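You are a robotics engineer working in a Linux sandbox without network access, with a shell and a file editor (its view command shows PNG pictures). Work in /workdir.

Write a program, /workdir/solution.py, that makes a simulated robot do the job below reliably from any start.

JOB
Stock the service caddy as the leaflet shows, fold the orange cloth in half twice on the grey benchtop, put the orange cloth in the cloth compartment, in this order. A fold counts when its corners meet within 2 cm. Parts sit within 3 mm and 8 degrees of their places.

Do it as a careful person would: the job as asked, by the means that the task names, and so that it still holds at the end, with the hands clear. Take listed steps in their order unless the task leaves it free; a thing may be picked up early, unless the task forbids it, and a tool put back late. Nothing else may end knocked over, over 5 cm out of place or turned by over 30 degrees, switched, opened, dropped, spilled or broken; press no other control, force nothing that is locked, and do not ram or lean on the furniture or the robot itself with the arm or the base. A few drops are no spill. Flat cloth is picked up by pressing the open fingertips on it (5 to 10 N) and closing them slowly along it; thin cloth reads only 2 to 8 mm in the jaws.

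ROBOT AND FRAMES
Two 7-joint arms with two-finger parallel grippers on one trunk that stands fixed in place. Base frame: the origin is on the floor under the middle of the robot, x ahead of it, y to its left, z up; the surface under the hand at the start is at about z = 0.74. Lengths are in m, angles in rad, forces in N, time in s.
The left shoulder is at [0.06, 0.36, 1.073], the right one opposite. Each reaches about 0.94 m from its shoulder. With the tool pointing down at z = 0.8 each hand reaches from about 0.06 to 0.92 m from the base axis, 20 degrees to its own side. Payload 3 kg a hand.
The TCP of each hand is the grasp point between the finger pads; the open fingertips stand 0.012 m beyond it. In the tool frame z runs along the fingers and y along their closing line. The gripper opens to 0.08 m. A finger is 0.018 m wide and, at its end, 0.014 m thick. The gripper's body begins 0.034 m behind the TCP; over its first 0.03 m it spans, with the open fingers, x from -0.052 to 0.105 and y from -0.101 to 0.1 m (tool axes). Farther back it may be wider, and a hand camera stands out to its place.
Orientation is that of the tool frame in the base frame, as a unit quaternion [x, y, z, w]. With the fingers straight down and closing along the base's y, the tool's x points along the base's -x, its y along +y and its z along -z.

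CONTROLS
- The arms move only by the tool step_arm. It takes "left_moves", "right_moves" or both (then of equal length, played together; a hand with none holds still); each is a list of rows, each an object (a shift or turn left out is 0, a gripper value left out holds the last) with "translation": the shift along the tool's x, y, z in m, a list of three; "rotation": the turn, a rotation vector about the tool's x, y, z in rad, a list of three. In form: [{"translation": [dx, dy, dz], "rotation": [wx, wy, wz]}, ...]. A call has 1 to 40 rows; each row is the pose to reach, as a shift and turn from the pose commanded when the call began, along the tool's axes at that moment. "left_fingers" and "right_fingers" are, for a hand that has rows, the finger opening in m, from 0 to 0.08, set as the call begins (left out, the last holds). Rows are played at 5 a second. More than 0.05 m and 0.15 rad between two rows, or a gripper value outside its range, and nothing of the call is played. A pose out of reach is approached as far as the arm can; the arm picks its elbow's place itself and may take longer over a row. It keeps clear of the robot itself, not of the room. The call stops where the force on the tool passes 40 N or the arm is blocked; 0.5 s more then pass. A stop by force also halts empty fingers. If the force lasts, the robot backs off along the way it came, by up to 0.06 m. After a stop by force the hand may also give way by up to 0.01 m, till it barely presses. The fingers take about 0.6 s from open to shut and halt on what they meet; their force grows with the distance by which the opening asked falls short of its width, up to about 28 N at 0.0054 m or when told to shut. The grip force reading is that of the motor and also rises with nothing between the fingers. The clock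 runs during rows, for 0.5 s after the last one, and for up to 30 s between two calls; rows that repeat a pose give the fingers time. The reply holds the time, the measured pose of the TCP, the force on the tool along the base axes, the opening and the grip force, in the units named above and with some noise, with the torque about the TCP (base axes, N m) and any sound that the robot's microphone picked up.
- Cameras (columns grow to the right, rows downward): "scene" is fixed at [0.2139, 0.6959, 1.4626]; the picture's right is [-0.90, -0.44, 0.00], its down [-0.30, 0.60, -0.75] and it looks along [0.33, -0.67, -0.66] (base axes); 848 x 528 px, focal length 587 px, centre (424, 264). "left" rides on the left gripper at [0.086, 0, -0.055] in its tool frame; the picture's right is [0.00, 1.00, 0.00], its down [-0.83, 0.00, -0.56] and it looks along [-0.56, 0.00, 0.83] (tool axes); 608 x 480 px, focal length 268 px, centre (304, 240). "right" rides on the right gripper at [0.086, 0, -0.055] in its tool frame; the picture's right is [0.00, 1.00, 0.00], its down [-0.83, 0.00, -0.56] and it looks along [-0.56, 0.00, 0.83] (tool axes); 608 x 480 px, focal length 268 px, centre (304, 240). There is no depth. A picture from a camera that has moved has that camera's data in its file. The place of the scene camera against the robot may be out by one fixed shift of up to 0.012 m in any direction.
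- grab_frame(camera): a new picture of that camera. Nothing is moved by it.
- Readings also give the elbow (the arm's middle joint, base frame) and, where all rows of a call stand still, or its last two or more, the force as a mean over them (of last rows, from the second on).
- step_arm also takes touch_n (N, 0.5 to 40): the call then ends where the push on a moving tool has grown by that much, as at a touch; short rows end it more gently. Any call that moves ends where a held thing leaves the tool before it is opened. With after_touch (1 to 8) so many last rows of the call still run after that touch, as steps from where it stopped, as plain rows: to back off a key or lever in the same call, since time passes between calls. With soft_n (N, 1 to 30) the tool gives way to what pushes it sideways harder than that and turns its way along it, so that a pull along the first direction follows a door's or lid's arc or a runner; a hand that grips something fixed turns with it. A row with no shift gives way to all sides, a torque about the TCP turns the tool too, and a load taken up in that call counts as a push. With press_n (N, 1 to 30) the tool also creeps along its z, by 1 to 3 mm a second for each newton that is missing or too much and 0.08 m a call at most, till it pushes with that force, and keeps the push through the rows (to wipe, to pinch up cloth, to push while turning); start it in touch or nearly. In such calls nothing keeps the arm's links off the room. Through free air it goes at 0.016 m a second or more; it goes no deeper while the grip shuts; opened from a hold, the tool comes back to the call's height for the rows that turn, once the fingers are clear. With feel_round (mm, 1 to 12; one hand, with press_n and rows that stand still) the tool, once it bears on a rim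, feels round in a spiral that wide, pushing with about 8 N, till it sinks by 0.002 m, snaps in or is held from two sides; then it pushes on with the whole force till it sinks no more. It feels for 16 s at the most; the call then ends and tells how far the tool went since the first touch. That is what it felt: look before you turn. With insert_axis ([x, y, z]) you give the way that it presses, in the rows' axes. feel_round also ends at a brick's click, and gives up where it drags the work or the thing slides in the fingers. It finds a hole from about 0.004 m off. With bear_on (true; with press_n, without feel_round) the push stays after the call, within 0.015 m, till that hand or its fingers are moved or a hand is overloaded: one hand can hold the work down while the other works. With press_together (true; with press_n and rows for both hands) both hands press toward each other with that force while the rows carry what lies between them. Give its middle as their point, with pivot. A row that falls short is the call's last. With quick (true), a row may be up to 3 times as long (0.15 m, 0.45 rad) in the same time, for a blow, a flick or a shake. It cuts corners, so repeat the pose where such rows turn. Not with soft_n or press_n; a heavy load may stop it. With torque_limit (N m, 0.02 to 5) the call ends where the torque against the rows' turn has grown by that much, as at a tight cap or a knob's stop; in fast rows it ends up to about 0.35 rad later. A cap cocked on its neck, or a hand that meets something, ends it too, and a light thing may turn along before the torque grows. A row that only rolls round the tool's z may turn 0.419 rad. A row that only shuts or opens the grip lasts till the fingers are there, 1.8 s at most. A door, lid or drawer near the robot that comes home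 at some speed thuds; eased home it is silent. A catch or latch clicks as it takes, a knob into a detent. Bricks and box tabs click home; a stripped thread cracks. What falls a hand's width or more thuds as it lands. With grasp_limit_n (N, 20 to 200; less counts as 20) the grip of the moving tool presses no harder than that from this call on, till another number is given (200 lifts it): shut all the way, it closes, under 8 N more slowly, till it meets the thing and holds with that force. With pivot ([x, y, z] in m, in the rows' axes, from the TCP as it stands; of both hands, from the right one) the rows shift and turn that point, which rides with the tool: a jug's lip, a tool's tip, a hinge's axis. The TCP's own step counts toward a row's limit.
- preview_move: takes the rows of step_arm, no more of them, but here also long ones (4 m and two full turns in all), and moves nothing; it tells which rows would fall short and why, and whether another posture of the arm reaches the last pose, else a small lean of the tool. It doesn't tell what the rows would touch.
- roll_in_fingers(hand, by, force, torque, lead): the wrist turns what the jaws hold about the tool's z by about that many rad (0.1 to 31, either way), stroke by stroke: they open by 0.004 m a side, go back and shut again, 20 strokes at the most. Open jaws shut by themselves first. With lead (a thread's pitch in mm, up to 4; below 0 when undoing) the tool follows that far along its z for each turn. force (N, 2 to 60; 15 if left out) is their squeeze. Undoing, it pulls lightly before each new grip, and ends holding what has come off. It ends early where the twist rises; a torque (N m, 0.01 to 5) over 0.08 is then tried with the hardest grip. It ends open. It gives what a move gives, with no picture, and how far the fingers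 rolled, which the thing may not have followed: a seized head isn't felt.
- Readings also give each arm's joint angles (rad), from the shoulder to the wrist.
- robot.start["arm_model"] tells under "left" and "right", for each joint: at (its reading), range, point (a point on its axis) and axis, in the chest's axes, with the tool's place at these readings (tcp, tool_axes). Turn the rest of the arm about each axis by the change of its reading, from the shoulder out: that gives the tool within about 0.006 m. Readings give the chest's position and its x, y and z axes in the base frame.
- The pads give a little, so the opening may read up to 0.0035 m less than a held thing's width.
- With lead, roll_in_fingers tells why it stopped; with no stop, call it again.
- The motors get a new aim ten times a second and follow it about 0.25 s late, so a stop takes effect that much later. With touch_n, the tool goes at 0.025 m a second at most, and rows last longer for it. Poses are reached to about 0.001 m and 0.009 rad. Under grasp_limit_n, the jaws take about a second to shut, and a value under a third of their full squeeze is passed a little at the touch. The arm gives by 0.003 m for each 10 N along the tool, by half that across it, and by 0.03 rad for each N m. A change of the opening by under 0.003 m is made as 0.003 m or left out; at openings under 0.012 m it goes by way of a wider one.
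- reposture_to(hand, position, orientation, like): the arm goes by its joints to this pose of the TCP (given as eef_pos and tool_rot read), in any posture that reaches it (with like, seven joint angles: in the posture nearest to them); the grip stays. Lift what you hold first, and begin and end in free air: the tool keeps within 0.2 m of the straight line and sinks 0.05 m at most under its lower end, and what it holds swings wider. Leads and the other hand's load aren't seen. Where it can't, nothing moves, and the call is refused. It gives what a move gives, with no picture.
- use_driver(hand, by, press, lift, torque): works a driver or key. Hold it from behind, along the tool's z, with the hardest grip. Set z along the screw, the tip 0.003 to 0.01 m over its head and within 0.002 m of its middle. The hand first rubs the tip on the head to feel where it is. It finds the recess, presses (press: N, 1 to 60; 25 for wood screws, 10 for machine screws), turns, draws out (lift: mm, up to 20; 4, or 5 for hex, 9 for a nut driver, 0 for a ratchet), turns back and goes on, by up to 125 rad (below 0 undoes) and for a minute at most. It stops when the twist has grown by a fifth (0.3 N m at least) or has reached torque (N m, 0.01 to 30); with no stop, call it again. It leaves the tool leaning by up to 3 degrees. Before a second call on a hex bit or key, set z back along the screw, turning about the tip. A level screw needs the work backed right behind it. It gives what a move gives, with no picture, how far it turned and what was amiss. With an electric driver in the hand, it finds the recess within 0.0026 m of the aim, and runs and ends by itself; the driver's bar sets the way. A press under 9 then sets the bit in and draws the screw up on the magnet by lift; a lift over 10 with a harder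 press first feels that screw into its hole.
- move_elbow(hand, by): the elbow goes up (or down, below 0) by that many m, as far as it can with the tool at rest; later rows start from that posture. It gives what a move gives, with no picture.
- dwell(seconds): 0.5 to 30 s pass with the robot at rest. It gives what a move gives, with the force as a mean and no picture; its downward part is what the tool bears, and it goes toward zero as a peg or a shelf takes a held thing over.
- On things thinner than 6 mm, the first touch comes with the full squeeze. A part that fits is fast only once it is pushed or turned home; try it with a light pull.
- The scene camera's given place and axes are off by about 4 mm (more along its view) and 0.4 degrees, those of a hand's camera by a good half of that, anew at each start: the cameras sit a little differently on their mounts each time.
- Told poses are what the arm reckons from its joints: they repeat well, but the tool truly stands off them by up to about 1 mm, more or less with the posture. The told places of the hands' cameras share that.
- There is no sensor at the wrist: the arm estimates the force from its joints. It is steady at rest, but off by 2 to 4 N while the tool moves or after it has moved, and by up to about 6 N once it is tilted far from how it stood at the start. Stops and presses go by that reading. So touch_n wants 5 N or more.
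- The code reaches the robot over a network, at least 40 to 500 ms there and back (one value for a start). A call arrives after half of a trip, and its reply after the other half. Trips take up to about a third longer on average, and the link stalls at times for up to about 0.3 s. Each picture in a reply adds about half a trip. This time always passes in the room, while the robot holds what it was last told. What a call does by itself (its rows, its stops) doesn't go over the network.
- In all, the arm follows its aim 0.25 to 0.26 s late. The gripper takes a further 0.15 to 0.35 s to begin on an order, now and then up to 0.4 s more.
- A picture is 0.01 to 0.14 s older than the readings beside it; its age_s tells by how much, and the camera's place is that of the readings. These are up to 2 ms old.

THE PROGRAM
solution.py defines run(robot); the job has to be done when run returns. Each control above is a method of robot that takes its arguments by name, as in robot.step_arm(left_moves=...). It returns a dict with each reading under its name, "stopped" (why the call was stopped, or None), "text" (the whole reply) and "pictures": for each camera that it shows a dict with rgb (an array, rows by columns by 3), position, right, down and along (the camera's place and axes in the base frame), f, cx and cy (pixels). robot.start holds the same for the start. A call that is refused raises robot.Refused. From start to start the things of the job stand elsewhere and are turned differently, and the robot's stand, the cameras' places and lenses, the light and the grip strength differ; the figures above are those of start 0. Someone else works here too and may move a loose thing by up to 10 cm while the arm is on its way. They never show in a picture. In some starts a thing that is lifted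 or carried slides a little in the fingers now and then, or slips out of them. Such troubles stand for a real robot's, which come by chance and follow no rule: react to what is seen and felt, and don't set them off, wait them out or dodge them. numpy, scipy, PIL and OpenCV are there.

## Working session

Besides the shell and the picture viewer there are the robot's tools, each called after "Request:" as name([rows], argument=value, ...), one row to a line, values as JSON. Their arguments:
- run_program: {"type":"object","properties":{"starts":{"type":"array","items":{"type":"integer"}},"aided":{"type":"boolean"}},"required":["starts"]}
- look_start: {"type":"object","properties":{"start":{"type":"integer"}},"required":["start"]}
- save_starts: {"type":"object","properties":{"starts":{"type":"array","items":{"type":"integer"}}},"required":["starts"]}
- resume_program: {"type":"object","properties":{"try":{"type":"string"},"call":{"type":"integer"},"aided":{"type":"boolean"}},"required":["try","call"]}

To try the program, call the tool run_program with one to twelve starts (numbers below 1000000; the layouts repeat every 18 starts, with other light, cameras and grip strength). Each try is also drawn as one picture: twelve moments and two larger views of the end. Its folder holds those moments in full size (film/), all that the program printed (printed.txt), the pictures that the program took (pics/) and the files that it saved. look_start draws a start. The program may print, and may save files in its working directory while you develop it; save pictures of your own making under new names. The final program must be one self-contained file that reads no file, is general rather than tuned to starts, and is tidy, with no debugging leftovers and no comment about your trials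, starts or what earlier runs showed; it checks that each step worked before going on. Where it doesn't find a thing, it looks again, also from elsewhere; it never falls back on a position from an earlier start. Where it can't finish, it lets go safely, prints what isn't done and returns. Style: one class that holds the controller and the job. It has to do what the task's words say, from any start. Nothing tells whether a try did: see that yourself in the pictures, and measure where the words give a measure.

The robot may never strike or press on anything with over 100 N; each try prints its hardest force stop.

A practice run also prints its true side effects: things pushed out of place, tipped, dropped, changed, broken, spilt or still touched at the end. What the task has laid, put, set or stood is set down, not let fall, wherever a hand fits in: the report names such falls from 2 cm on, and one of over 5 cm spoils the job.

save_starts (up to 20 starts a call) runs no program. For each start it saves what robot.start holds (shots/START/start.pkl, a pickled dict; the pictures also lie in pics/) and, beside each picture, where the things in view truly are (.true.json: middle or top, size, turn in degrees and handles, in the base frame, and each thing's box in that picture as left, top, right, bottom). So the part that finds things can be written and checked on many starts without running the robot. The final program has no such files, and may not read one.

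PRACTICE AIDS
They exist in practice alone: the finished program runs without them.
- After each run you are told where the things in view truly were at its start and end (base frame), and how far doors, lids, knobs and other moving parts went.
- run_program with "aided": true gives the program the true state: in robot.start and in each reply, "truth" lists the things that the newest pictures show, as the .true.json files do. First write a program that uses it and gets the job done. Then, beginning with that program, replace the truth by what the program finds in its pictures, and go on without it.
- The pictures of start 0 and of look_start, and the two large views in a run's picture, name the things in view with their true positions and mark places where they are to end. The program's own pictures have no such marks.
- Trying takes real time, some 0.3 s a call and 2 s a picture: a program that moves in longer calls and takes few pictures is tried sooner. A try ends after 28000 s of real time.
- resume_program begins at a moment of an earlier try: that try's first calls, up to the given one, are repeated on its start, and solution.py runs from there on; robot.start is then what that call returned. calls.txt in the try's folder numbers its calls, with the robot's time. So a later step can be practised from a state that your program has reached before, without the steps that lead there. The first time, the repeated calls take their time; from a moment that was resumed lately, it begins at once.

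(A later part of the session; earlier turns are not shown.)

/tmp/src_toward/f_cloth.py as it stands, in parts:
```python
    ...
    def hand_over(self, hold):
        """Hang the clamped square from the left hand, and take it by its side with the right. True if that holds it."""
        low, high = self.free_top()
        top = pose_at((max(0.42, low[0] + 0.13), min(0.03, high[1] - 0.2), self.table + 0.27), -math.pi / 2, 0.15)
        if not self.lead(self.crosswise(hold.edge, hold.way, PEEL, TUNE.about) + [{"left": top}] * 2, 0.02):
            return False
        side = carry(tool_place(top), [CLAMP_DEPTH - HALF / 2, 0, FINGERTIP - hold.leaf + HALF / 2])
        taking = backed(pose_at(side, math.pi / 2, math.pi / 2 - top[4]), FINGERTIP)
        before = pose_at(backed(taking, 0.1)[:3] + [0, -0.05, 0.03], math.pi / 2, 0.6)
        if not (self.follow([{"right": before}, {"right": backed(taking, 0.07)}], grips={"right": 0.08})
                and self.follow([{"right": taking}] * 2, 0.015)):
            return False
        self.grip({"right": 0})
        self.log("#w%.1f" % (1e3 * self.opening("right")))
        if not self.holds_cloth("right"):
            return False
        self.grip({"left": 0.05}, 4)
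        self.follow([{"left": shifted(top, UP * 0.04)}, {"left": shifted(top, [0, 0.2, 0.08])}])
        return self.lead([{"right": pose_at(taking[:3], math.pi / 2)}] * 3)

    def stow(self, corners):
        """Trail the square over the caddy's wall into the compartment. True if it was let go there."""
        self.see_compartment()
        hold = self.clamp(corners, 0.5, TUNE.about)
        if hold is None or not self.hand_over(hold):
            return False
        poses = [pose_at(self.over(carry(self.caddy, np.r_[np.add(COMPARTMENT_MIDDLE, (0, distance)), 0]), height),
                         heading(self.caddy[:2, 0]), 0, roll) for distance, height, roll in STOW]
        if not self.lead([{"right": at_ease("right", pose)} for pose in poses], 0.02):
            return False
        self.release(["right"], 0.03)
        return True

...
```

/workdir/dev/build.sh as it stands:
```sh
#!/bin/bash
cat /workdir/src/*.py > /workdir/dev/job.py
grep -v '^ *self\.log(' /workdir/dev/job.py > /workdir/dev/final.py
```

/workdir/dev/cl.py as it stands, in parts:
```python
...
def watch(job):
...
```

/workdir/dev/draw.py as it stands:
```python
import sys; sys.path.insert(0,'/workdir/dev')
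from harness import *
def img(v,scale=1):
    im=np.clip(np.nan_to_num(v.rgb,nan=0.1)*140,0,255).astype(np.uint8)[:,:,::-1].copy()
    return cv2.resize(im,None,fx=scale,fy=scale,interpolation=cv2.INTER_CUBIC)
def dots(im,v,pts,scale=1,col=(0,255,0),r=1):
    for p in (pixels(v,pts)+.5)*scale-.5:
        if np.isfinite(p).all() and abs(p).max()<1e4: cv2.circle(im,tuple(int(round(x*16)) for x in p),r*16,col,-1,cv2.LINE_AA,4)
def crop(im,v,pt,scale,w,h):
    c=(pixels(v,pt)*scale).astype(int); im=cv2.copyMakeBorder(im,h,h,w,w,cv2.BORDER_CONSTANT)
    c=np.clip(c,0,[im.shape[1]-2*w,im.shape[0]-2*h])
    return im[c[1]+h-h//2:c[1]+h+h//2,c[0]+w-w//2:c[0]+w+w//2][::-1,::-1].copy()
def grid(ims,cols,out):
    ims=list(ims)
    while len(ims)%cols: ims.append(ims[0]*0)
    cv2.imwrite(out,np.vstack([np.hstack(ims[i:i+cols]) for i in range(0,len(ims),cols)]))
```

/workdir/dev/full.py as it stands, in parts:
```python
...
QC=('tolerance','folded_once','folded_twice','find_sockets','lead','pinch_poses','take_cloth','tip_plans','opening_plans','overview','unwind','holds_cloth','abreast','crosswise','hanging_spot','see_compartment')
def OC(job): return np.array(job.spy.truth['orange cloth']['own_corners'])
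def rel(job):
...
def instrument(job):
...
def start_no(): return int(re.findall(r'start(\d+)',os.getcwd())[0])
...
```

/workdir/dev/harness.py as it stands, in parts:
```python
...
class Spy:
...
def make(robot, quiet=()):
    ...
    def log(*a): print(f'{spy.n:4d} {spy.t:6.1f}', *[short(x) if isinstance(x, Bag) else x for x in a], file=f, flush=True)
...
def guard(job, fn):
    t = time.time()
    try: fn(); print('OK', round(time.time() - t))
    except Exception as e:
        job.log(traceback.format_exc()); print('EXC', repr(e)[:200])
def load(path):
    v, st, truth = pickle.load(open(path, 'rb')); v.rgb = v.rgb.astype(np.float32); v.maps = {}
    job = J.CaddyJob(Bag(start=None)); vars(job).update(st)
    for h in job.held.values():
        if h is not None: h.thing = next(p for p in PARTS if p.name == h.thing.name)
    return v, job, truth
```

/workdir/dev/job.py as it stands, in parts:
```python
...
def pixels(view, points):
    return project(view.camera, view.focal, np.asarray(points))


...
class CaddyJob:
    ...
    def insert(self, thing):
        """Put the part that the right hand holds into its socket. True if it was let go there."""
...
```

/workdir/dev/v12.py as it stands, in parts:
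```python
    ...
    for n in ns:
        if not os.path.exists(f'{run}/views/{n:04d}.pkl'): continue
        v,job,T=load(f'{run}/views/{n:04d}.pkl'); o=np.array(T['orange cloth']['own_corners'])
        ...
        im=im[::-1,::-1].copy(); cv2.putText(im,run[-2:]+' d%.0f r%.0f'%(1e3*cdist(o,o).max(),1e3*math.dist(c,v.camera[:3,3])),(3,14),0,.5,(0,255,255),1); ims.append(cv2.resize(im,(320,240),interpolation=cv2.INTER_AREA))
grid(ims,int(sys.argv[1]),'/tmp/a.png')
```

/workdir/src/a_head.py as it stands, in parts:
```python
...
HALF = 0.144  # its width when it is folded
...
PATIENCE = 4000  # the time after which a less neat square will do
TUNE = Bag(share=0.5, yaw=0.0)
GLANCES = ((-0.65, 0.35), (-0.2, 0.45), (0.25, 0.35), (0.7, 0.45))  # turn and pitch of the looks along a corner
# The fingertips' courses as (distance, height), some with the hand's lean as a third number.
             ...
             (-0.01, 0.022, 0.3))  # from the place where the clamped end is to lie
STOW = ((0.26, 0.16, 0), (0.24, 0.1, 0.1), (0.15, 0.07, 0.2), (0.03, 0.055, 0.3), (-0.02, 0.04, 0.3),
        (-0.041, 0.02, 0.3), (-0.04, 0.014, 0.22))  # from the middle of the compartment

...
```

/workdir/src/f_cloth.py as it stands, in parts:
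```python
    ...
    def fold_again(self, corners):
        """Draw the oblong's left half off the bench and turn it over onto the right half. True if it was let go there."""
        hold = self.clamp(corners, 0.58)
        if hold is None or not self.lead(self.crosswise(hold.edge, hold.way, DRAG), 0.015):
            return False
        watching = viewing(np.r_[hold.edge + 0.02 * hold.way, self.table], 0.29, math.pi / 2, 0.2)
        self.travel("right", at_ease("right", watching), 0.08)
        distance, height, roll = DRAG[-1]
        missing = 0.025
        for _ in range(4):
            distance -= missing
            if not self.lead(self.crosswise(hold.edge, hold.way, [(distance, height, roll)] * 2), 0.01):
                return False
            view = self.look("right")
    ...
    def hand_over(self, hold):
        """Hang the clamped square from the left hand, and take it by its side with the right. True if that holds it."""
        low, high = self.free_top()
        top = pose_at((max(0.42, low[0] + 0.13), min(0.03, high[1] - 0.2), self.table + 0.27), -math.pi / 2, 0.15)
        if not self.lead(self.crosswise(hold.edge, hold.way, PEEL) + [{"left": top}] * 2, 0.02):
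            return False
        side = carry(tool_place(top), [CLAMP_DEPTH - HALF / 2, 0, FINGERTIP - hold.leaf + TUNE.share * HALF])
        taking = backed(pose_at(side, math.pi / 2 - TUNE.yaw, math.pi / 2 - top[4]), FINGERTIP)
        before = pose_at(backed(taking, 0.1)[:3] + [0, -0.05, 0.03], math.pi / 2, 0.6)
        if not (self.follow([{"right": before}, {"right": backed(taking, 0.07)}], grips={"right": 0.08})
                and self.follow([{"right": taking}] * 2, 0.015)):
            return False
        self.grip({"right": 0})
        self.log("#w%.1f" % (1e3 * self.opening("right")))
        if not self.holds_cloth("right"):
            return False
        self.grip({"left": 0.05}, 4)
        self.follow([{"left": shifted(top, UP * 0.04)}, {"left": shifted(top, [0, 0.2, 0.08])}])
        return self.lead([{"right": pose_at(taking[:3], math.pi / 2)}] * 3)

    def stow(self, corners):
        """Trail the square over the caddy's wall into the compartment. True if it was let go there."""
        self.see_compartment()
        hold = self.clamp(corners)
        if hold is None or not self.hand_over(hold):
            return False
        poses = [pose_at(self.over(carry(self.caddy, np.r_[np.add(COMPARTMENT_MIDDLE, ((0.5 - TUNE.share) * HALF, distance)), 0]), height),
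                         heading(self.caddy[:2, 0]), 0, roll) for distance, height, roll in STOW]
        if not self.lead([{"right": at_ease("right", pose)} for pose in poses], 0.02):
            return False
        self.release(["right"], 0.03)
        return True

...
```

```bash
cd /workdir; python3 - <<'EOF'
p='src/f_cloth.py'; s=open(p).read()
s=s.replace("TUNE.share * HALF])","HALF / 2])").replace("math.pi / 2 - TUNE.yaw,","math.pi / 2,").replace("((0.5 - TUNE.share) * HALF, distance)","(0, distance)")
open(p,'w').write(s)
p='src/a_head.py'; s=open(p).read()
s=s.replace("TUNE = Bag(share=0.5, yaw=0.0)\n","")
s=s.replace("""(0.03, 0.055, 0.3), (-0.02, 0.04, 0.3),
        (-0.041, 0.02, 0.3), (-0.04, 0.014, 0.22))""","""(0.06, 0.055, 0.3), (0.02, 0.034, 0.4),
        (-0.005, 0.022, 0.45), (-0.047, 0.02, 0.45))""")
open(p,'w').write(s)
EOF
sh dev/build.sh; grep -n TUNE src/*.py; grep -n -A1 "^STOW" src/a_head.py; rm -rf /tmp/src_bak_080; cp -r src /tmp/src_bak_080
cat > solution.py <<'EOF'
import sys; sys.path.insert(0,'/workdir/dev')
from full import *
def run(robot):
    job=make(robot,quiet=QC+('smoothed',)); watch(job); instrument(job); job.spy.cap=2000
    B=J.STOW; A=B[:4]+((0.02,0.03,0.3),(0.0,0.016,0.22),(-0.046,0.014,0.22)); n=[start_no()]
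    stow=job.stow; tw=job.folded_twice
    def st(c):
        n[0]+=1; J.STOW=(A,B)[n[0]%2]; job.log('#V'+'AB'[n[0]%2]); job.order=np.argsort(OC(job)[:,2]); o=OC(job)[job.order]; job.before=(o[1:]-o[0])[:,[1,0]]*[1,-1]
        return stow(c)
    def t2(ring,corner,*a):
        job.tolerance=lambda:1.4; job.gap=0
        r=tw(ring,corner,*a)
        if corner==1 and 'orange cloth' in job.spy.truth:
            o=OC(job)[job.order]; job.log('#shear',(1e3*((o[1:]-o[0])[:,:2]-job.before)).round().astype(int).tolist())
        return r
    job.stow=st; job.folded_twice=t2; pack=job.pack_cloth
    def g():
        job.log('STOCKED'); pack()
        while True: pack(["stowing"])
    job.pack_cloth=g
    guard(job,job.run)
EOF
python3 -c "import ast;ast.parse(open('/workdir/solution.py').read())"
```

```text
59:STOW = ((0.26, 0.16, 0), (0.24, 0.1, 0.1), (0.15, 0.07, 0.2), (0.06, 0.055, 0.3), (0.02, 0.034, 0.4),
60-        (-0.005, 0.022, 0.45), (-0.047, 0.02, 0.45))  # from the middle of the compartment
```

Request:
run_program(starts=[75,76,77,78,79,80,81,83,85,86,88,89], aided=true)

```text
start 75: the program ran to its end; ended at 2008 s after 761 calls; force stops 1, the hardest at 40 N; side effects: wiper is still touched; picture: runs/080_start75/film.png
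truly, at the start (base frame, m): white cleaner bottle middle [0.561, 0.076, 0.776], turned -81.0 degrees; black battery pack middle [0.639, 0.124, 0.769], turned -73.0 degrees; green screw tube middle [0.499, 0.112, 0.769], turned -136.0 degrees; brown oil bottle middle [0.42, 0.155, 0.77], turned 130.0 degrees; yellow grease pot middle [0.674, 0.217, 0.76], turned 134.0 degrees; purple fuse box middle [0.406, 0.246, 0.76], turned 25.0 degrees; blue servo tester middle [0.403, -0.012, 0.767], turned 49.0 degrees; red horn box middle [0.558, 0.161, 0.761], turned -144.0 degrees; orange cloth middle [0.413, -0.062, 0.762], its own corners [[0.515, -0.057, 0.741], [0.438, -0.114, 0.741], [0.381, -0.102, 0.741], [0.415, 0.014, 0.746]], 24% lying open; grey benchtop top [0.593, -0.125, 0.74], turned -90.0 degrees; cloth compartment top [0.446, -0.403, 0.744], turned -90.0 degrees; service caddy middle [0.505, -0.403, 0.752], turned -90.0 degrees; service caddy leaflet middle [0.777, -0.063, 0.873], turned -92.0 degrees; door lever middle [0.922, 0.512, 1.021], turned to -0.0 degrees (shut 0.0, open 40.0)
truly, at the end (base frame, m): white cleaner bottle middle [0.634, -0.335, 0.78], turned -16.0 degrees; black battery pack middle [0.635, -0.381, 0.773], turned -90.0 degrees; green screw tube middle [0.635, -0.429, 0.773], turned -74.0 degrees; brown oil bottle middle [0.634, -0.476, 0.774], turned -173.0 degrees; yellow grease pot middle [0.572, -0.335, 0.764], turned 119.0 degrees; purple fuse box middle [0.572, -0.382, 0.764], turned 90.0 degrees; blue servo tester middle [0.572, -0.429, 0.771], turned 91.0 degrees; red horn box middle [0.572, -0.476, 0.765], turned -90.0 degrees; orange cloth middle [0.479, 0.239, 0.969], its own corners [[0.474, 0.207, 0.78], [0.486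, 0.22, 0.902], [0.433, 0.266, 1.141], [0.499, 0.267, 0.924]], 12% lying open; grey benchtop top [0.593, -0.125, 0.74], turned -90.0 degrees; cloth compartment top [0.447, -0.404, 0.744], turned -90.0 degrees; service caddy middle [0.506, -0.404, 0.752], turned -90.0 degrees; teal t-shirt middle [0.505, -0.771, 0.779], its own corners (two of the hem, then the upper outer ends) [[0.501, -0.852, 0.746], [0.483, -0.776, 0.745], [0.604, -0.754, 0.745], [0.432, -0.832, 0.747]], the middle of its top edge [0.558, -0.679, 0.746], 17% lying open; white basket middle [0.515, -0.78, 0.78], turned 0.0 degrees
truly, parts that move: door lever turns from 0 (shut) to 40 (open) degrees: -0 at the start, -0 to -0 on the way, -0 at the end
Stopped: cap. Not done: fold the cloth twice and put it in its compartment.
EXC TimeoutError('cap')

start 76: the program ran to its end; ended at 2002 s after 815 calls; force stops 3, the hardest at 40 N; side effects: wiper is still touched; picture: runs/080_start76/film.png
truly, at the start (base frame, m): white cleaner bottle middle [0.388, 0.097, 0.776], turned 80.0 degrees; black battery pack middle [0.663, 0.199, 0.769], turned 95.0 degrees; green screw tube middle [0.312, 0.223, 0.769], turned 31.0 degrees; brown oil bottle middle [0.49, 0.187, 0.77], turned -139.0 degrees; yellow grease pot middle [0.513, 0.105, 0.76], turned -59.0 degrees; purple fuse box middle [0.456, 0.128, 0.76], turned 144.0 degrees; blue servo tester middle [0.264, 0.255, 0.767], turned -75.0 degrees; red horn box middle [0.6, 0.226, 0.761], turned -58.0 degrees; orange cloth middle [0.364, -0.044, 0.758], its own corners [[0.476, -0.007, 0.741], [0.392, -0.078, 0.741], [0.278, -0.062, 0.741], [0.428, -0.013, 0.767]], 25% lying open; grey benchtop top [0.542,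 -0.125, 0.74], turned -90.0 degrees; cloth compartment top [0.396, -0.403, 0.744], turned -90.0 degrees; service caddy middle [0.455, -0.403, 0.752], turned -90.0 degrees; service caddy leaflet middle [0.729, -0.083, 0.873], turned -91.0 degrees; door lever middle [0.872, 0.511, 1.021], turned to -0.0 degrees (shut 0.0, open 40.0)
truly, at the end (base frame, m): orange cloth middle [0.538, 0.017, 0.756], its own corners [[0.472, 0.007, 0.741], [0.539, -0.197, 0.775], [0.434, 0.062, 0.746], [0.542, 0.2, 0.783]], 33% lying open; grey benchtop top [0.542, -0.125, 0.74], turned -90.0 degrees; service caddy leaflet middle [0.729, -0.083, 0.873], turned -91.0 degrees; service caddy middle [0.454, -0.403, 0.752], turned -90.0 degrees
truly, parts that move: door lever turns from 0 (shut) to 40 (open) degrees: -0 at the start, -0 to -0 on the way, -0 at the end
Stopped: cap. Not done: fold the cloth twice and put it in its compartment.
EXC TimeoutError('cap')

start 77: the program ran to its end; ended at 2000 s after 794 calls; force stops 8, the hardest at 40 N; side effects: wiper is still touched; picture: runs/080_start77/film.png
truly, at the start (base frame, m): white cleaner bottle middle [0.373, 0.054, 0.776], turned 152.0 degrees; black battery pack middle [0.698, 0.254, 0.769], turned 89.0 degrees; green screw tube middle [0.532, 0.179, 0.769], turned 71.0 degrees; brown oil bottle middle [0.423, 0.228, 0.77], turned -49.0 degrees; yellow grease pot middle [0.301, 0.086, 0.76], turned -54.0 degrees; purple fuse box middle [0.304, 0.007, 0.76], turned -100.0 degrees; blue servo tester middle [0.498, 0.258, 0.767], turned 123.0 degrees; red horn box middle [0.452, 0.111, 0.761], turned -155.0 degrees; orange cloth middle [0.389, -0.144, 0.761], its own corners [[0.489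, -0.13, 0.741], [0.423, -0.193, 0.741], [0.333, -0.155, 0.743], [0.438, -0.104, 0.76]], 21% lying open; grey benchtop top [0.543, -0.125, 0.74], turned -90.0 degrees; cloth compartment top [0.396, -0.403, 0.744], turned -90.0 degrees; service caddy leaflet middle [0.698, 0.0, 0.873], turned -88.0 degrees; service caddy middle [0.455, -0.403, 0.752], turned -90.0 degrees
truly, at the end (base frame, m): orange cloth middle [0.461, 0.025, 0.745], its own corners [[0.31, -0.082, 0.741], [0.384, 0.191, 0.751], [0.504, 0.099, 0.776], [0.535, -0.137, 0.759]], 65% lying open; grey benchtop top [0.543, -0.125, 0.74], turned -90.0 degrees; service caddy leaflet middle [0.698, 0.0, 0.873], turned -88.0 degrees; service caddy middle [0.455, -0.403, 0.752], turned -90.0 degrees
truly, parts that move: door lever turns from 0 (shut) to 40 (open) degrees: -0 at the start, -0 to -0 on the way, -0 at the end
Stopped: cap. Not done: fold the cloth twice and put it in its compartment.
EXC TimeoutError('cap')

start 78: the program ran to its end; ended at 2001 s after 803 calls; force stops 3, the hardest at 40 N; side effects: wiper is still touched; picture: runs/080_start78/film.png
truly, at the start (base frame, m): white cleaner bottle middle [0.643, -0.035, 0.776], turned 77.0 degrees; black battery pack middle [0.466, 0.134, 0.769], turned 58.0 degrees; green screw tube middle [0.551, 0.044, 0.769], turned -47.0 degrees; brown oil bottle middle [0.506, 0.009, 0.77], turned -7.0 degrees; yellow grease pot middle [0.687, 0.175, 0.76], turned 49.0 degrees; purple fuse box middle [0.628, 0.077, 0.76], turned -109.0 degrees; blue servo tester middle [0.448, -0.029, 0.767], turned -96.0 degrees; red horn box middle [0.581, 0.217, 0.761], turned 116.0 degrees; orange cloth middle [0.523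, -0.14, 0.76], its own corners [[0.621, -0.098, 0.746], [0.566, -0.176, 0.741], [0.461, -0.163, 0.748], [0.514, -0.081, 0.743]], 22% lying open; grey benchtop top [0.643, -0.125, 0.74], turned -90.0 degrees; cloth compartment top [0.496, -0.403, 0.744], turned -90.0 degrees; service caddy middle [0.555, -0.403, 0.752], turned -90.0 degrees; service caddy leaflet middle [0.828, -0.075, 0.873], turned -89.0 degrees
truly, at the end (base frame, m): white cleaner bottle middle [0.682, -0.337, 0.78], turned 150.0 degrees; black battery pack middle [0.683, -0.384, 0.773], turned 90.0 degrees; green screw tube middle [0.681, -0.429, 0.773], turned 19.0 degrees; brown oil bottle middle [0.681, -0.478, 0.774], turned 59.0 degrees; yellow grease pot middle [0.62, -0.336, 0.764], turned 54.0 degrees; purple fuse box middle [0.62, -0.383, 0.764], turned -90.0 degrees; blue servo tester middle [0.619, -0.43, 0.771], turned -91.0 degrees; red horn box middle [0.62, -0.477, 0.765], turned 90.0 degrees; orange cloth middle [0.489, 0.173, 0.743], its own corners [[0.421, 0.323, 0.738], [0.42, 0.314, 0.728], [0.424, 0.023, 0.746], [0.426, 0.034, 0.745]], 48% lying open; grey benchtop top [0.643, -0.125, 0.74], turned -90.0 degrees; cloth compartment top [0.494, -0.406, 0.744], turned -90.0 degrees; service caddy leaflet middle [0.828, -0.075, 0.873], turned -89.0 degrees; service caddy middle [0.554, -0.406, 0.752], turned -90.0 degrees
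truly, parts that move: door lever turns from 0 (shut) to 40 (open) degrees: -0 at the start, -0 to -0 on the way, -0 at the end
Stopped: cap. Not done: fold the cloth twice and put it in its compartment.
EXC TimeoutError('cap')

start 79: the program ran to its end; ended at 2002 s after 721 calls; force stops 7, the hardest at 40 N; side effects: wiper is still touched; picture: runs/080_start79/film.png
truly, at the start (base frame, m): white cleaner bottle middle [0.544, 0.141, 0.776], turned 91.0 degrees; black battery pack middle [0.34, 0.174, 0.769], turned 34.0 degrees; green screw tube middle [0.463, 0.168, 0.769], turned 12.0 degrees; brown oil bottle middle [0.491, 0.241, 0.77], turned 160.0 degrees; yellow grease pot middle [0.566, 0.256, 0.76], turned 63.0 degrees; purple fuse box middle [0.63, 0.268, 0.76], turned 173.0 degrees; blue servo tester middle [0.597, 0.03, 0.767], turned 50.0 degrees; red horn box middle [0.483, 0.051, 0.761], turned 25.0 degrees; orange cloth middle [0.487, -0.084, 0.757], its own corners [[0.58, -0.037, 0.741], [0.505, -0.125, 0.741], [0.444, -0.105, 0.77], [0.529, 0.005, 0.741]], 23% lying open; grey benchtop top [0.592, -0.075, 0.74], turned -90.0 degrees; cloth compartment top [0.446, -0.353, 0.744], turned -90.0 degrees; service caddy leaflet middle [0.742, -0.017, 0.873], turned -89.0 degrees; service caddy middle [0.505, -0.353, 0.752], turned -90.0 degrees
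truly, at the end (base frame, m): white cleaner bottle middle [0.634, -0.281, 0.78], turned 154.0 degrees; black battery pack middle [0.634, -0.329, 0.773], turned 90.0 degrees; green screw tube middle [0.634, -0.376, 0.773], turned 71.0 degrees; brown oil bottle middle [0.634, -0.423, 0.774], turned -146.0 degrees; yellow grease pot middle [0.572, -0.282, 0.764], turned 62.0 degrees; purple fuse box middle [0.572, -0.329, 0.764], turned -90.0 degrees; blue servo tester middle [0.572, -0.377, 0.771], turned 90.0 degrees; red horn box middle [0.571, -0.423, 0.765], turned 90.0 degrees; orange cloth middle [0.454, 0.026, 0.743], its own corners [[0.55, 0.163, 0.767], [0.31, 0.163, 0.744], [0.316, -0.124, 0.748], [0.552, -0.114, 0.748]], 86% lying open; grey benchtop top [0.592, -0.075, 0.74], turned -90.0 degrees; cloth compartment top [0.446, -0.353, 0.744], turned -90.0 degrees; service caddy leaflet middle [0.742, -0.017, 0.873], turned -89.0 degrees; service caddy middle [0.506, -0.353, 0.752], turned -90.0 degrees
Stopped: cap. Not done: fold the cloth twice and put it in its compartment.
EXC TimeoutError('cap')

start 80: the program ran to its end; ended at 2001 s after 713 calls; force stops 4, the hardest at 40 N; side effects: none; picture: runs/080_start80/film.png
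truly, at the start (base frame, m): white cleaner bottle middle [0.349, 0.187, 0.776], turned -163.0 degrees; black battery pack middle [0.477, 0.224, 0.769], turned 84.0 degrees; green screw tube middle [0.716, 0.253, 0.769], turned -35.0 degrees; brown oil bottle middle [0.488, 0.121, 0.77], turned 13.0 degrees; yellow grease pot middle [0.616, 0.216, 0.76], turned 4.0 degrees; purple fuse box middle [0.385, -0.053, 0.76], turned 64.0 degrees; blue servo tester middle [0.406, 0.164, 0.767], turned 138.0 degrees; red horn box middle [0.404, 0.086, 0.761], turned 24.0 degrees; orange cloth middle [0.437, -0.129, 0.756], its own corners [[0.524, -0.053, 0.742], [0.505, -0.136, 0.741], [0.381, -0.175, 0.741], [0.327, -0.089, 0.741]], 29% lying open; grey benchtop top [0.593, -0.125, 0.74], turned -90.0 degrees; cloth compartment top [0.446, -0.403, 0.744], turned -90.0 degrees; service caddy leaflet middle [0.722, -0.073, 0.873], turned -91.0 degrees; service caddy middle [0.505, -0.403, 0.752], turned -90.0 degrees
truly, at the end (base frame, m): white cleaner bottle middle [0.633, -0.332, 0.78], turned -96.0 degrees; black battery pack middle [0.633, -0.38, 0.773], turned 90.0 degrees; green screw tube middle [0.632, -0.426, 0.773], turned 44.0 degrees; brown oil bottle middle [0.633, -0.473, 0.774], turned 74.0 degrees; yellow grease pot middle [0.572, -0.332, 0.764], turned 4.0 degrees; purple fuse box middle [0.571, -0.379, 0.764], turned 90.0 degrees; blue servo tester middle [0.571, -0.426, 0.771], turned -90.0 degrees; red horn box middle [0.571, -0.473, 0.765], turned 91.0 degrees; orange cloth middle [0.523, -0.036, 0.749], its own corners [[0.342, -0.102, 0.741], [0.549, -0.11, 0.764], [0.53, 0.134, 0.747], [0.548, -0.108, 0.768]], 30% lying open; grey benchtop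 top [0.593, -0.125, 0.74], turned -90.0 degrees; cloth compartment top [0.446, -0.402, 0.744], turned -90.0 degrees; service caddy leaflet middle [0.722, -0.073, 0.873], turned -91.0 degrees; service caddy middle [0.505, -0.403, 0.752], turned -90.0 degrees
Stopped: cap. Not done: fold the cloth twice and put it in its compartment.
EXC TimeoutError('cap')

start 81: the program ran to its end; ended at 2005 s after 762 calls; force stops 3, the hardest at 40 N; side effects: none; picture: runs/080_start81/film.png
truly, at the start (base frame, m): white cleaner bottle middle [0.611, 0.02, 0.776], turned -142.0 degrees; black battery pack middle [0.64, 0.179, 0.769], turned 154.0 degrees; green screw tube middle [0.432, -0.033, 0.769], turned 119.0 degrees; brown oil bottle middle [0.414, 0.152, 0.77], turned -61.0 degrees; yellow grease pot middle [0.458, 0.079, 0.76], turned 15.0 degrees; purple fuse box middle [0.526, 0.234, 0.76], turned 18.0 degrees; blue servo tester middle [0.529, 0.036, 0.767], turned -172.0 degrees; red horn box middle [0.87, 0.243, 0.761], turned 116.0 degrees; orange cloth middle [0.471, -0.148, 0.756], its own corners [[0.539, -0.084, 0.741], [0.495, -0.191, 0.741], [0.434, -0.198, 0.774], [0.505, -0.083, 0.743]], 23% lying open; grey benchtop top [0.643, -0.125, 0.74], turned -90.0 degrees; cloth compartment top [0.496, -0.403, 0.744], turned -90.0 degrees; service caddy middle [0.555, -0.403, 0.752], turned -90.0 degrees; service caddy leaflet middle [0.836, -0.016, 0.873], turned -90.0 degrees
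truly, at the end (base frame, m): orange cloth middle [0.485, 0.172, 0.742], its own corners [[0.441, 0.314, 0.714], [0.421, 0.306, 0.76], [0.42, 0.02, 0.759], [0.415, 0.035, 0.741]], 50% lying open; grey benchtop top [0.643, -0.125, 0.74], turned -90.0 degrees; service caddy leaflet middle [0.836, -0.016, 0.873], turned -90.0 degrees
truly, parts that move: door lever turns from 0 (shut) to 40 (open) degrees: -0 at the start, -0 to -0 on the way, -0 at the end
Stopped: cap. Not done: fold the cloth twice and put it in its compartment.
EXC TimeoutError('cap')

start 83: the program ran to its end; ended at 2000 s after 775 calls; force stops 4, the hardest at 40 N; side effects: none; picture: runs/080_start83/film.png
truly, at the start (base frame, m): white cleaner bottle middle [0.336, 0.195, 0.776], turned -133.0 degrees; black battery pack middle [0.467, 0.154, 0.769], turned -7.0 degrees; green screw tube middle [0.438, 0.024, 0.769], turned 7.0 degrees; brown oil bottle middle [0.311, -0.088, 0.77], turned -82.0 degrees; yellow grease pot middle [0.307, 0.105, 0.76], turned 24.0 degrees; purple fuse box middle [0.32, 0.011, 0.76], turned 21.0 degrees; blue servo tester middle [0.574, 0.022, 0.767], turned -24.0 degrees; red horn box middle [0.484, -0.008, 0.761], turned -6.0 degrees; orange cloth middle [0.446, -0.164, 0.759], its own corners [[0.549, -0.145, 0.741], [0.473, -0.221, 0.741], [0.388, -0.185, 0.771], [0.467, -0.096, 0.759]], 23% lying open; grey benchtop top [0.543, -0.175, 0.74], turned -90.0 degrees; cloth compartment top [0.396, -0.453, 0.744], turned -90.0 degrees; service caddy middle [0.455, -0.453, 0.752], turned -90.0 degrees; service caddy leaflet middle [0.736, -0.067, 0.873], turned -90.0 degrees
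truly, at the end (base frame, m): white cleaner bottle middle [0.583, -0.383, 0.78], turned -81.0 degrees; black battery pack middle [0.583, -0.43, 0.773], turned 90.0 degrees; green screw tube middle [0.583, -0.477, 0.773], turned 86.0 degrees; brown oil bottle middle [0.583, -0.524, 0.774], turned -20.0 degrees; yellow grease pot middle [0.52, -0.382, 0.764], turned 32.0 degrees; purple fuse box middle [0.521, -0.43, 0.764], turned 90.0 degrees; blue servo tester middle [0.521, -0.476, 0.771], turned 90.0 degrees; red horn box middle [0.52, -0.524, 0.765], turned 90.0 degrees; orange cloth middle [0.535, 0.012, 0.748], its own corners [[0.438, 0.021, 0.744], [0.551, 0.163, 0.741], [0.434, -0.013, 0.752], [0.556, -0.183, 0.741]], 38% lying open; grey benchtop top [0.543, -0.175, 0.74], turned -90.0 degrees; cloth compartment top [0.396, -0.453, 0.744], turned -90.0 degrees; service caddy leaflet middle [0.736, -0.067, 0.873], turned -90.0 degrees; service caddy middle [0.455, -0.453, 0.752], turned -90.0 degrees
truly, parts that move: door lever turns from 0 (shut) to 40 (open) degrees: -0 at the start, -0 to -0 on the way, -0 at the end
Stopped: cap. Not done: fold the cloth twice and put it in its compartment.
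EXC TimeoutError('cap')

start 85: the program ran to its end; ended at 2002 s after 785 calls; force stops 3, the hardest at 40 N; side effects: none; picture: runs/080_start85/film.png
truly, at the start (base frame, m): white cleaner bottle middle [0.524, 0.124, 0.776], turned 32.0 degrees; black battery pack middle [0.442, 0.254, 0.769], turned -33.0 degrees; green screw tube middle [0.736, 0.278, 0.769], turned -114.0 degrees; brown oil bottle middle [0.641, 0.257, 0.77], turned -160.0 degrees; yellow grease pot middle [0.655, 0.166, 0.76], turned -95.0 degrees; purple fuse box middle [0.478, 0.174, 0.76], turned -76.0 degrees; blue servo tester middle [0.686, 0.095, 0.767], turned -151.0 degrees; red horn box middle [0.459, 0.068, 0.761], turned 132.0 degrees; orange cloth middle [0.525, -0.131, 0.755], its own corners [[0.613, -0.072, 0.742], [0.577, -0.158, 0.741], [0.498, -0.189, 0.741], [0.435, -0.054, 0.741]], 32% lying open; grey benchtop top [0.693, -0.075, 0.74], turned -90.0 degrees; cloth compartment top [0.546, -0.353, 0.744], turned -90.0 degrees; service caddy middle [0.605, -0.353, 0.752], turned -90.0 degrees
truly, at the end (base frame, m): white cleaner bottle middle [0.734, -0.282, 0.78], turned 95.0 degrees; black battery pack middle [0.734, -0.33, 0.773], turned 90.0 degrees; green screw tube middle [0.733, -0.377, 0.773], turned -63.0 degrees; brown oil bottle middle [0.734, -0.424, 0.774], turned -106.0 degrees; yellow grease pot middle [0.672, -0.283, 0.764], turned -82.0 degrees; purple fuse box middle [0.672, -0.33, 0.764], turned -90.0 degrees; blue servo tester middle [0.671, -0.377, 0.771], turned -90.0 degrees; red horn box middle [0.672, -0.424, 0.765], turned -90.0 degrees; orange cloth middle [0.539, 0.292, 0.743], its own corners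 [[0.467, 0.225, 0.749], [0.468, 0.231, 0.751], [0.471, 0.228, 0.756], [0.477, 0.24, 0.746]], 26% lying open; grey benchtop top [0.693, -0.075, 0.74], turned -90.0 degrees; cloth compartment top [0.546, -0.353, 0.744], turned -90.0 degrees
Stopped: cap. Not done: fold the cloth twice and put it in its compartment.
EXC TimeoutError('cap')

start 86: the program ran to its end; ended at 2001 s after 732 calls; force stops 16, the hardest at 40 N; side effects: none; picture: runs/080_start86/film.png
truly, at the start (base frame, m): white cleaner bottle middle [0.476, 0.104, 0.776], turned -54.0 degrees; black battery pack middle [0.368, 0.134, 0.769], turned -161.0 degrees; green screw tube middle [0.488, 0.059, 0.769], turned -1.0 degrees; brown oil bottle middle [0.299, 0.126, 0.77], turned -2.0 degrees; yellow grease pot middle [0.381, -0.027, 0.76], turned -87.0 degrees; purple fuse box middle [0.32, -0.047, 0.76], turned 45.0 degrees; blue servo tester middle [0.569, 0.179, 0.767], turned 94.0 degrees; red horn box middle [0.561, 0.111, 0.761], turned -123.0 degrees; orange cloth middle [0.359, -0.193, 0.758], its own corners [[0.442, -0.164, 0.742], [0.387, -0.232, 0.741], [0.307, -0.224, 0.753], [0.371, -0.137, 0.741]], 21% lying open; grey benchtop top [0.543, -0.175, 0.74], turned -90.0 degrees; cloth compartment top [0.396, -0.453, 0.744], turned -90.0 degrees; service caddy middle [0.455, -0.453, 0.752], turned -90.0 degrees; service caddy leaflet middle [0.697, -0.092, 0.873], turned -88.0 degrees
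truly, at the end (base frame, m): white cleaner bottle middle [0.584, -0.384, 0.78], turned -37.0 degrees; black battery pack middle [0.584, -0.431, 0.773], turned -91.0 degrees; green screw tube middle [0.584, -0.478, 0.773], turned 62.0 degrees; brown oil bottle middle [0.584, -0.525, 0.774], turned 50.0 degrees; yellow grease pot middle [0.522, -0.383, 0.764], turned -70.0 degrees; purple fuse box middle [0.522, -0.43, 0.764], turned 90.0 degrees; blue servo tester middle [0.522, -0.478, 0.771], turned 90.0 degrees; red horn box middle [0.522, -0.524, 0.765], turned -90.0 degrees; orange cloth middle [0.481, -0.026, 0.746], its own corners [[0.408, -0.202, 0.741], [0.404, 0.048, 0.742], [0.523, 0.14, 0.76], [0.512, -0.102, 0.752]], 59% lying open; grey benchtop top [0.543, -0.175, 0.74], turned -90.0 degrees; cloth compartment top [0.396, -0.454, 0.744], turned -90.0 degrees; service caddy leaflet middle [0.697, -0.092, 0.873], turned -88.0 degrees; service caddy middle [0.456, -0.454, 0.752], turned -90.0 degrees
truly, parts that move: door lever turns from 0 (shut) to 40 (open) degrees: -0 at the start, -0 to -0 on the way, -0 at the end
Stopped: cap. Not done: fold the cloth twice and put it in its compartment.
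EXC TimeoutError('cap')

start 88: the program ran to its end; ended at 2001 s after 872 calls; force stops 2, the hardest at 40 N; side effects: wiper is still touched; picture: runs/080_start88/film.png
truly, at the start (base frame, m): white cleaner bottle middle [0.777, 0.244, 0.776], turned 81.0 degrees; black battery pack middle [0.719, 0.026, 0.769], turned 141.0 degrees; green screw tube middle [0.602, 0.112, 0.769], turned -13.0 degrees; brown oil bottle middle [0.569, 0.244, 0.77], turned 129.0 degrees; yellow grease pot middle [0.889, 0.235, 0.76], turned -57.0 degrees; purple fuse box middle [0.487, 0.254, 0.76], turned 45.0 degrees; blue servo tester middle [0.482, 0.171, 0.767], turned 153.0 degrees; red horn box middle [0.571, 0.183, 0.761], turned 55.0 degrees; orange cloth middle [0.578, -0.038, 0.757], its own corners [[0.685, -0.031, 0.743], [0.628, -0.085, 0.741], [0.532, -0.069, 0.741], [0.58, 0.05, 0.743]], 26% lying open; grey benchtop top [0.693, -0.075, 0.74], turned -90.0 degrees; cloth compartment top [0.546, -0.353, 0.744], turned -90.0 degrees; service caddy middle [0.605, -0.353, 0.752], turned -90.0 degrees; service caddy leaflet middle [0.857, -0.018, 0.873], turned -88.0 degrees
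truly, at the end (base frame, m): white cleaner bottle middle [0.732, -0.281, 0.78], turned 148.0 degrees; black battery pack middle [0.733, -0.329, 0.773], turned 90.0 degrees; green screw tube middle [0.732, -0.375, 0.773], turned 53.0 degrees; brown oil bottle middle [0.733, -0.422, 0.774], turned -147.0 degrees; yellow grease pot middle [0.67, -0.282, 0.764], turned -2.0 degrees; purple fuse box middle [0.671, -0.329, 0.764], turned 90.0 degrees; blue servo tester middle [0.671, -0.376, 0.771], turned -90.0 degrees; red horn box middle [0.671, -0.422, 0.765], turned 90.0 degrees; orange cloth middle [0.635, 0.021, 0.755], its own corners [[0.593, 0.023, 0.741], [0.647, 0.123, 0.744], [0.651, -0.071, 0.751], [0.538, -0.015, 0.741]], 23% lying open; grey benchtop top [0.693, -0.075, 0.74], turned -90.0 degrees; cloth compartment top [0.545, -0.353, 0.744], turned -90.0 degrees; service caddy leaflet middle [0.857, -0.018, 0.873], turned -88.0 degrees; service caddy middle [0.605, -0.353, 0.752], turned -90.0 degrees
truly, parts that move: door lever turns from 0 (shut) to 40 (open) degrees: -0 at the start, -0 to -0 on the way, -0 at the end
Stopped: cap. Not done: fold the cloth twice and put it in its compartment.
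EXC TimeoutError('cap')

start 89: the program ran to its end; ended at 2002 s after 842 calls; force stops 3, the hardest at 40 N; side effects: none; picture: runs/080_start89/film.png
truly, at the start (base frame, m): white cleaner bottle middle [0.703, 0.238, 0.776], turned -40.0 degrees; black battery pack middle [0.556, 0.091, 0.769], turned 62.0 degrees; green screw tube middle [0.508, 0.196, 0.769], turned 67.0 degrees; brown oil bottle middle [0.56, 0.314, 0.77], turned 122.0 degrees; yellow grease pot middle [0.766, 0.261, 0.76], turned -78.0 degrees; purple fuse box middle [0.531, 0.146, 0.76], turned -118.0 degrees; blue servo tester middle [0.714, 0.047, 0.767], turned -60.0 degrees; red horn box middle [0.694, 0.126, 0.761], turned 161.0 degrees; orange cloth middle [0.509, -0.018, 0.755], its own corners [[0.628, -0.036, 0.741], [0.552, -0.079, 0.741], [0.472, -0.027, 0.741], [0.493, 0.09, 0.749]], 31% lying open; grey benchtop top [0.693, -0.075, 0.74], turned -90.0 degrees; cloth compartment top [0.546, -0.353, 0.744], turned -90.0 degrees; service caddy middle [0.605, -0.353, 0.752], turned -90.0 degrees; service caddy leaflet middle [0.881, -0.025, 0.873], turned -90.0 degrees
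truly, at the end (base frame, m): white cleaner bottle middle [0.735, -0.282, 0.78], turned 13.0 degrees; black battery pack middle [0.735, -0.33, 0.773], turned 90.0 degrees; green screw tube middle [0.734, -0.376, 0.773], turned 81.0 degrees; brown oil bottle middle [0.734, -0.423, 0.774], turned 170.0 degrees; yellow grease pot middle [0.672, -0.282, 0.764], turned -72.0 degrees; purple fuse box middle [0.672, -0.329, 0.764], turned -89.0 degrees; blue servo tester middle [0.672, -0.377, 0.771], turned 91.0 degrees; red horn box middle [0.672, -0.424, 0.765], turned -90.0 degrees; orange cloth middle [0.534, 0.289, 0.744], its own corners [[0.464, 0.223, 0.745], [0.467, 0.222, 0.748], [0.468, 0.221, 0.752], [0.462, 0.227, 0.744]], 26% lying open; grey benchtop top [0.693, -0.075, 0.74], turned -90.0 degrees; cloth compartment top [0.546, -0.353, 0.744], turned -90.0 degrees; service caddy leaflet middle [0.881, -0.025, 0.873], turned -90.0 degrees; service caddy middle [0.606, -0.353, 0.752], turned -90.0 degrees
Stopped: cap. Not done: fold the cloth twice and put it in its compartment.
EXC TimeoutError('cap')
```

```bash
cd /workdir; cat > dev/v14.py <<'EOF'
import sys,glob,re
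for run in sorted(sum([glob.glob('/workdir/runs/'+g) for g in sys.argv[1:]],[])):
    out=[]; f1=0; st=''
    for l in open(run+'/log.txt'):
        m=re.match(r' *\d+ +([\d.]+) (.*)',l)
        if not m: continue
        t,x=float(m[1]),m[2].strip().replace(', ',',')
        if x.startswith('STOCKED'): st='%.0f'%t
        if x.startswith('#F1'): f1+=1; last=x.split()[1]; prev='F1'
        if x.startswith('#F2'): out.append('\n  %4.0f n%d %s F2 %s'%(t,f1,last,' '.join(x.split()[1:3]))); f1=0; prev='F2'
        if x.startswith('#q') and prev!='F1': out.append('q%.1f'%max(eval(x[3:])))
        if x.startswith('#g'): out.append('g'+x[3:])
        if x.startswith('#V'): out.append('\n       '+x[1:])
        if x.startswith('#shear'): out.append('sh'+x[7:])
        if x.startswith('#STOWED'): out.append(' '.join(x.split()[1:4])+' '+x[x.index('out'):])
        if x.startswith(('fold_again','stow ','hand_over','clamp ')) and ('-> False' in x or '-> None' in x): out.append('!'+x.split()[0])
    print(run[-2:],st,*out,'+n%d'%f1)
EOF
python3 dev/v14.py '080*'
```

```text
75 384 +n3
76 288 
   509 n1 [[1,7,4],[0,12,1]] F2 [[-1,11,0],[0,22,1],[-1,8,4]] d22/22 q0.4 g[0,0,0,0,0,3] 
       VB q2.6 sh[[-7,-13],[-19,-15],[13,9]] False [[21,10,0],[4,-12,0],[3,-15,0]] d31/31 out -11 
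   957 n1 [[0,13,10],[-4,20,0]] F2 [[-3,12,2],[1,-4,4],[7,8,19]] d16/22 q0.5 g[0,0,0,0,15,7] 
       VA sh[[-4,-2],[153,25],[126,82]] False [[-149,-24,2],[-141,-23,3],[-15,51,5]] d154/154 out 61 +n5
77 282 
  1559 n1 [[-21,26,26],[3,9,1]] F2 [[0,2,0],[1,-2,0],[29,7,14]] d30/33 q0.7 g[0,0,0,0,0,3] 
       VA q0.4 g[0,0,0,0,0,1] sh[[-1,1],[2,0],[10,25]] True [[1,1,0],[0,-1,0],[17,-4,12]] d17/21 out -11 +n0
78 290 
  1277 n7 [[1,1,1],[-1,8,5]] F2 [[0,5,1],[4,4,9],[3,5,10]] d6/12 q0.5 g[0,0,0,0,8,4] 
       VB q0.4 g[0,0,0,0,0,5] sh[[-8,-2],[-3,-3],[1,0]] True [[-3,-2,4],[6,-3,8],[1,-7,10]] d9/12 out -14 
  1694 n2 [[5,-3,3],[0,10,3]] F2 [[2,8,6],[9,6,7],[4,0,8]] d11/13 q0.3 g[0,0,0,0,0,6] 
       VA q0.3 g[10,0,0,0,0,5] sh[[-10,-3],[3,3],[-3,-5]] True [[-2,-5,3],[9,-6,5],[-3,-9,8]] d12/13 out -14 +n0
79 336 
   638 n1 [[0,-8,5],[2,1,11]] F2 [[3,1,8],[4,0,9],[4,-3,12]] d5/13 q0.3 g[0,0,0,0,0,13] 
       VA q0.7 g[12,0,11,12,12,16] sh[[-8,-1],[-8,1],[4,8]] True [[-7,-4,6],[-8,-3,8],[1,4,11]] d11/12 out -12 +n1
80 348 
   966 n1 [[-2,8,2],[-1,10,1]] F2 [[3,-4,0],[-2,-11,6],[5,3,19]] d16/20 q0.3 g[0,0,0,0,16,8] 
       VB !hand_over !stow 
  1396 n1 [[1,4,2],[8,10,15]] F2 [[3,7,3],[5,-5,6],[4,2,14]] d12/15 q0.4 g[0,0,12,10,10,17] 
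       VA q0.6 g[13,0,19,15,14,20] sh[[-6,1],[6,5],[11,7]] True [[1,-2,5],[1,0,6],[13,3,12]] d13/18 out -17 +n0
81 332 
   577 n1 [[3,-2,3],[-3,2,0]] F2 [[-1,4,0],[6,-5,10],[9,-8,10]] d16/19 q0.6 g[0,0,0,0,0,8] 
       VA q0.5 g[0,0,11,12,12,14] sh[[-10,-2],[6,7],[5,6]] True [[-6,-1,0],[-3,-3,7],[1,1,8]] d7/11 out -18 +n3
83 253 
   522 n1 [[-1,-7,0],[-4,6,2]] F2 [[2,-3,0],[0,-6,8],[4,1,16]] d8/17 q0.4 g[0,0,0,0,0,10] 
       VA sh[[4,1],[163,45],[158,80]] False [[-156,-46,4],[-157,-45,4],[2,31,6]] d176/176 out 59 
  1377 n3 [[1,-6,11],[-32,-34,0]] F2 [[-32,-34,0],[-30,-27,10],[-31,-32,13]] d47/47 q0.5 g[0,0,11,10,0,19] 
       VB q0.5 g[0,0,0,11,0,5] sh[[25,-34],[22,-37],[29,-35]] True [[9,2,2],[4,-5,12],[6,-2,13]] d9/14 out -7 +n0
85 369 
  1186 n1 [[-7,10,2],[-3,-10,8]] F2 [[-1,-10,3],[-7,4,4],[7,11,8]] d22/23 q0.7 g[15,13,12,13,0,16] 
       VA q1.0 g[0,18,19,0,0,3] sh[[-33,-5],[-28,3],[-30,1]] True [[-24,10,1],[-43,-4,1],[-19,-6,7]] d43/43 out -12 +n3
86 295 +n2
88 552 
   899 n1 [[-3,6,10],[3,-4,0]] F2 [[-3,-3,1],[-1,-1,1],[-1,3,8]] d6/9 q0.3 g[0,0,0,0,0,4] 
       VB q1.1 g[13,13,12,21,21,16] sh[[2,2],[-4,-1],[9,7]] True [[-1,5,1],[-5,0,1],[12,8,4]] d19/19 out -7 
  1502 n1 [[-5,1,12],[-2,-1,2]] F2 [[-1,-1,2],[1,-5,4],[6,-6,7]] d9/11 q0.4 g[0,0,0,0,0,8] 
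       VA q0.6 g[0,0,0,0,0,4] sh[[-3,-2],[0,-2],[5,3]] True [[-4,-1,2],[-5,-3,3],[-1,-3,6]] d6/7 out -15 +n0
89 326 
   582 n1 [[-4,10,2],[0,17,1]] F2 [[1,-10,0],[1,-13,8],[6,-1,12]] d13/16 q0.5 g[0,0,0,0,0,13] 
       VA q0.7 g[0,0,0,0,0,12] sh[[-3,3],[-4,-1],[-6,0]] True [[13,-2,1],[-4,-4,9],[6,-8,13]] d17/19 out -16 
  1115 n1 [[-2,-4,6],[-1,0,10]] F2 [[-1,-1,2],[2,1,11],[1,0,12]] d4/12 q0.5 g[0,0,0,6,0,14] 
       VB q0.8 g[12,0,14,14,9,18] sh[[-6,7],[-7,5],[1,11]] True [[-7,8,0],[1,10,12],[-6,3,14]] d11/16 out -13 +n2
```

```bash
cd /workdir; cat > dev/v15.py <<'EOF'
import sys; sys.path.insert(0,'/workdir/dev')
from draw import *
import glob,re
ims=[]
for spec in sys.argv[1:]:
    r,t=spec.split(':'); run=glob.glob(f'/workdir/runs/{r[:3]}_start{r[4:]}')[0]
    L=[l for l in open(run+'/log.txt') if ' OBLIQUE ' in l and -2<float(l.split()[1])-float(t)<30]
    for l in L:
        n=int(l.split()[0]); v,job,T=load(f'{run}/views/{n:04d}.pkl'); o=np.array(T['orange cloth']['own_corners'])
        c=np.median(o,0); u,w=pixels(v,c).astype(int); k=3
        im=np.clip(np.nan_to_num(v.rgb)**.8*170,0,255).astype(np.uint8)[:,:,::-1]
        im=np.pad(im,((200,200),(200,200),(0,0)))[w+140:w+260,u+120:u+280]
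        im=cv2.resize(im,None,fx=k,fy=k,interpolation=cv2.INTER_CUBIC)
        P=lambda q:tuple(((pixels(v,q)-[u-80,w-60]+.5)*k).round().astype(int).tolist())
        for q in o: cv2.circle(im,P(q),2,(255,0,0),-1)
        im=im[::-1,::-1].copy(); cv2.putText(im,spec+' d%.0f'%(1e3*cdist(o,o).max()),(3,14),0,.5,(0,255,255),1); ims.append(cv2.resize(im,(320,240),interpolation=cv2.INTER_AREA))
grid(ims,4,'/tmp/a.png')
EOF
grep -h "#STOWED" runs/080_start{77,85}/log.txt | cut -c1-30; python3 dev/v15.py 080_76:509 080_77:1559 080_77:1650 080_83:1377 080_85:1290
```

```text
 666 1661.0 #STOWED True [[1,1
 525 1298.1 #STOWED True [[-24
```

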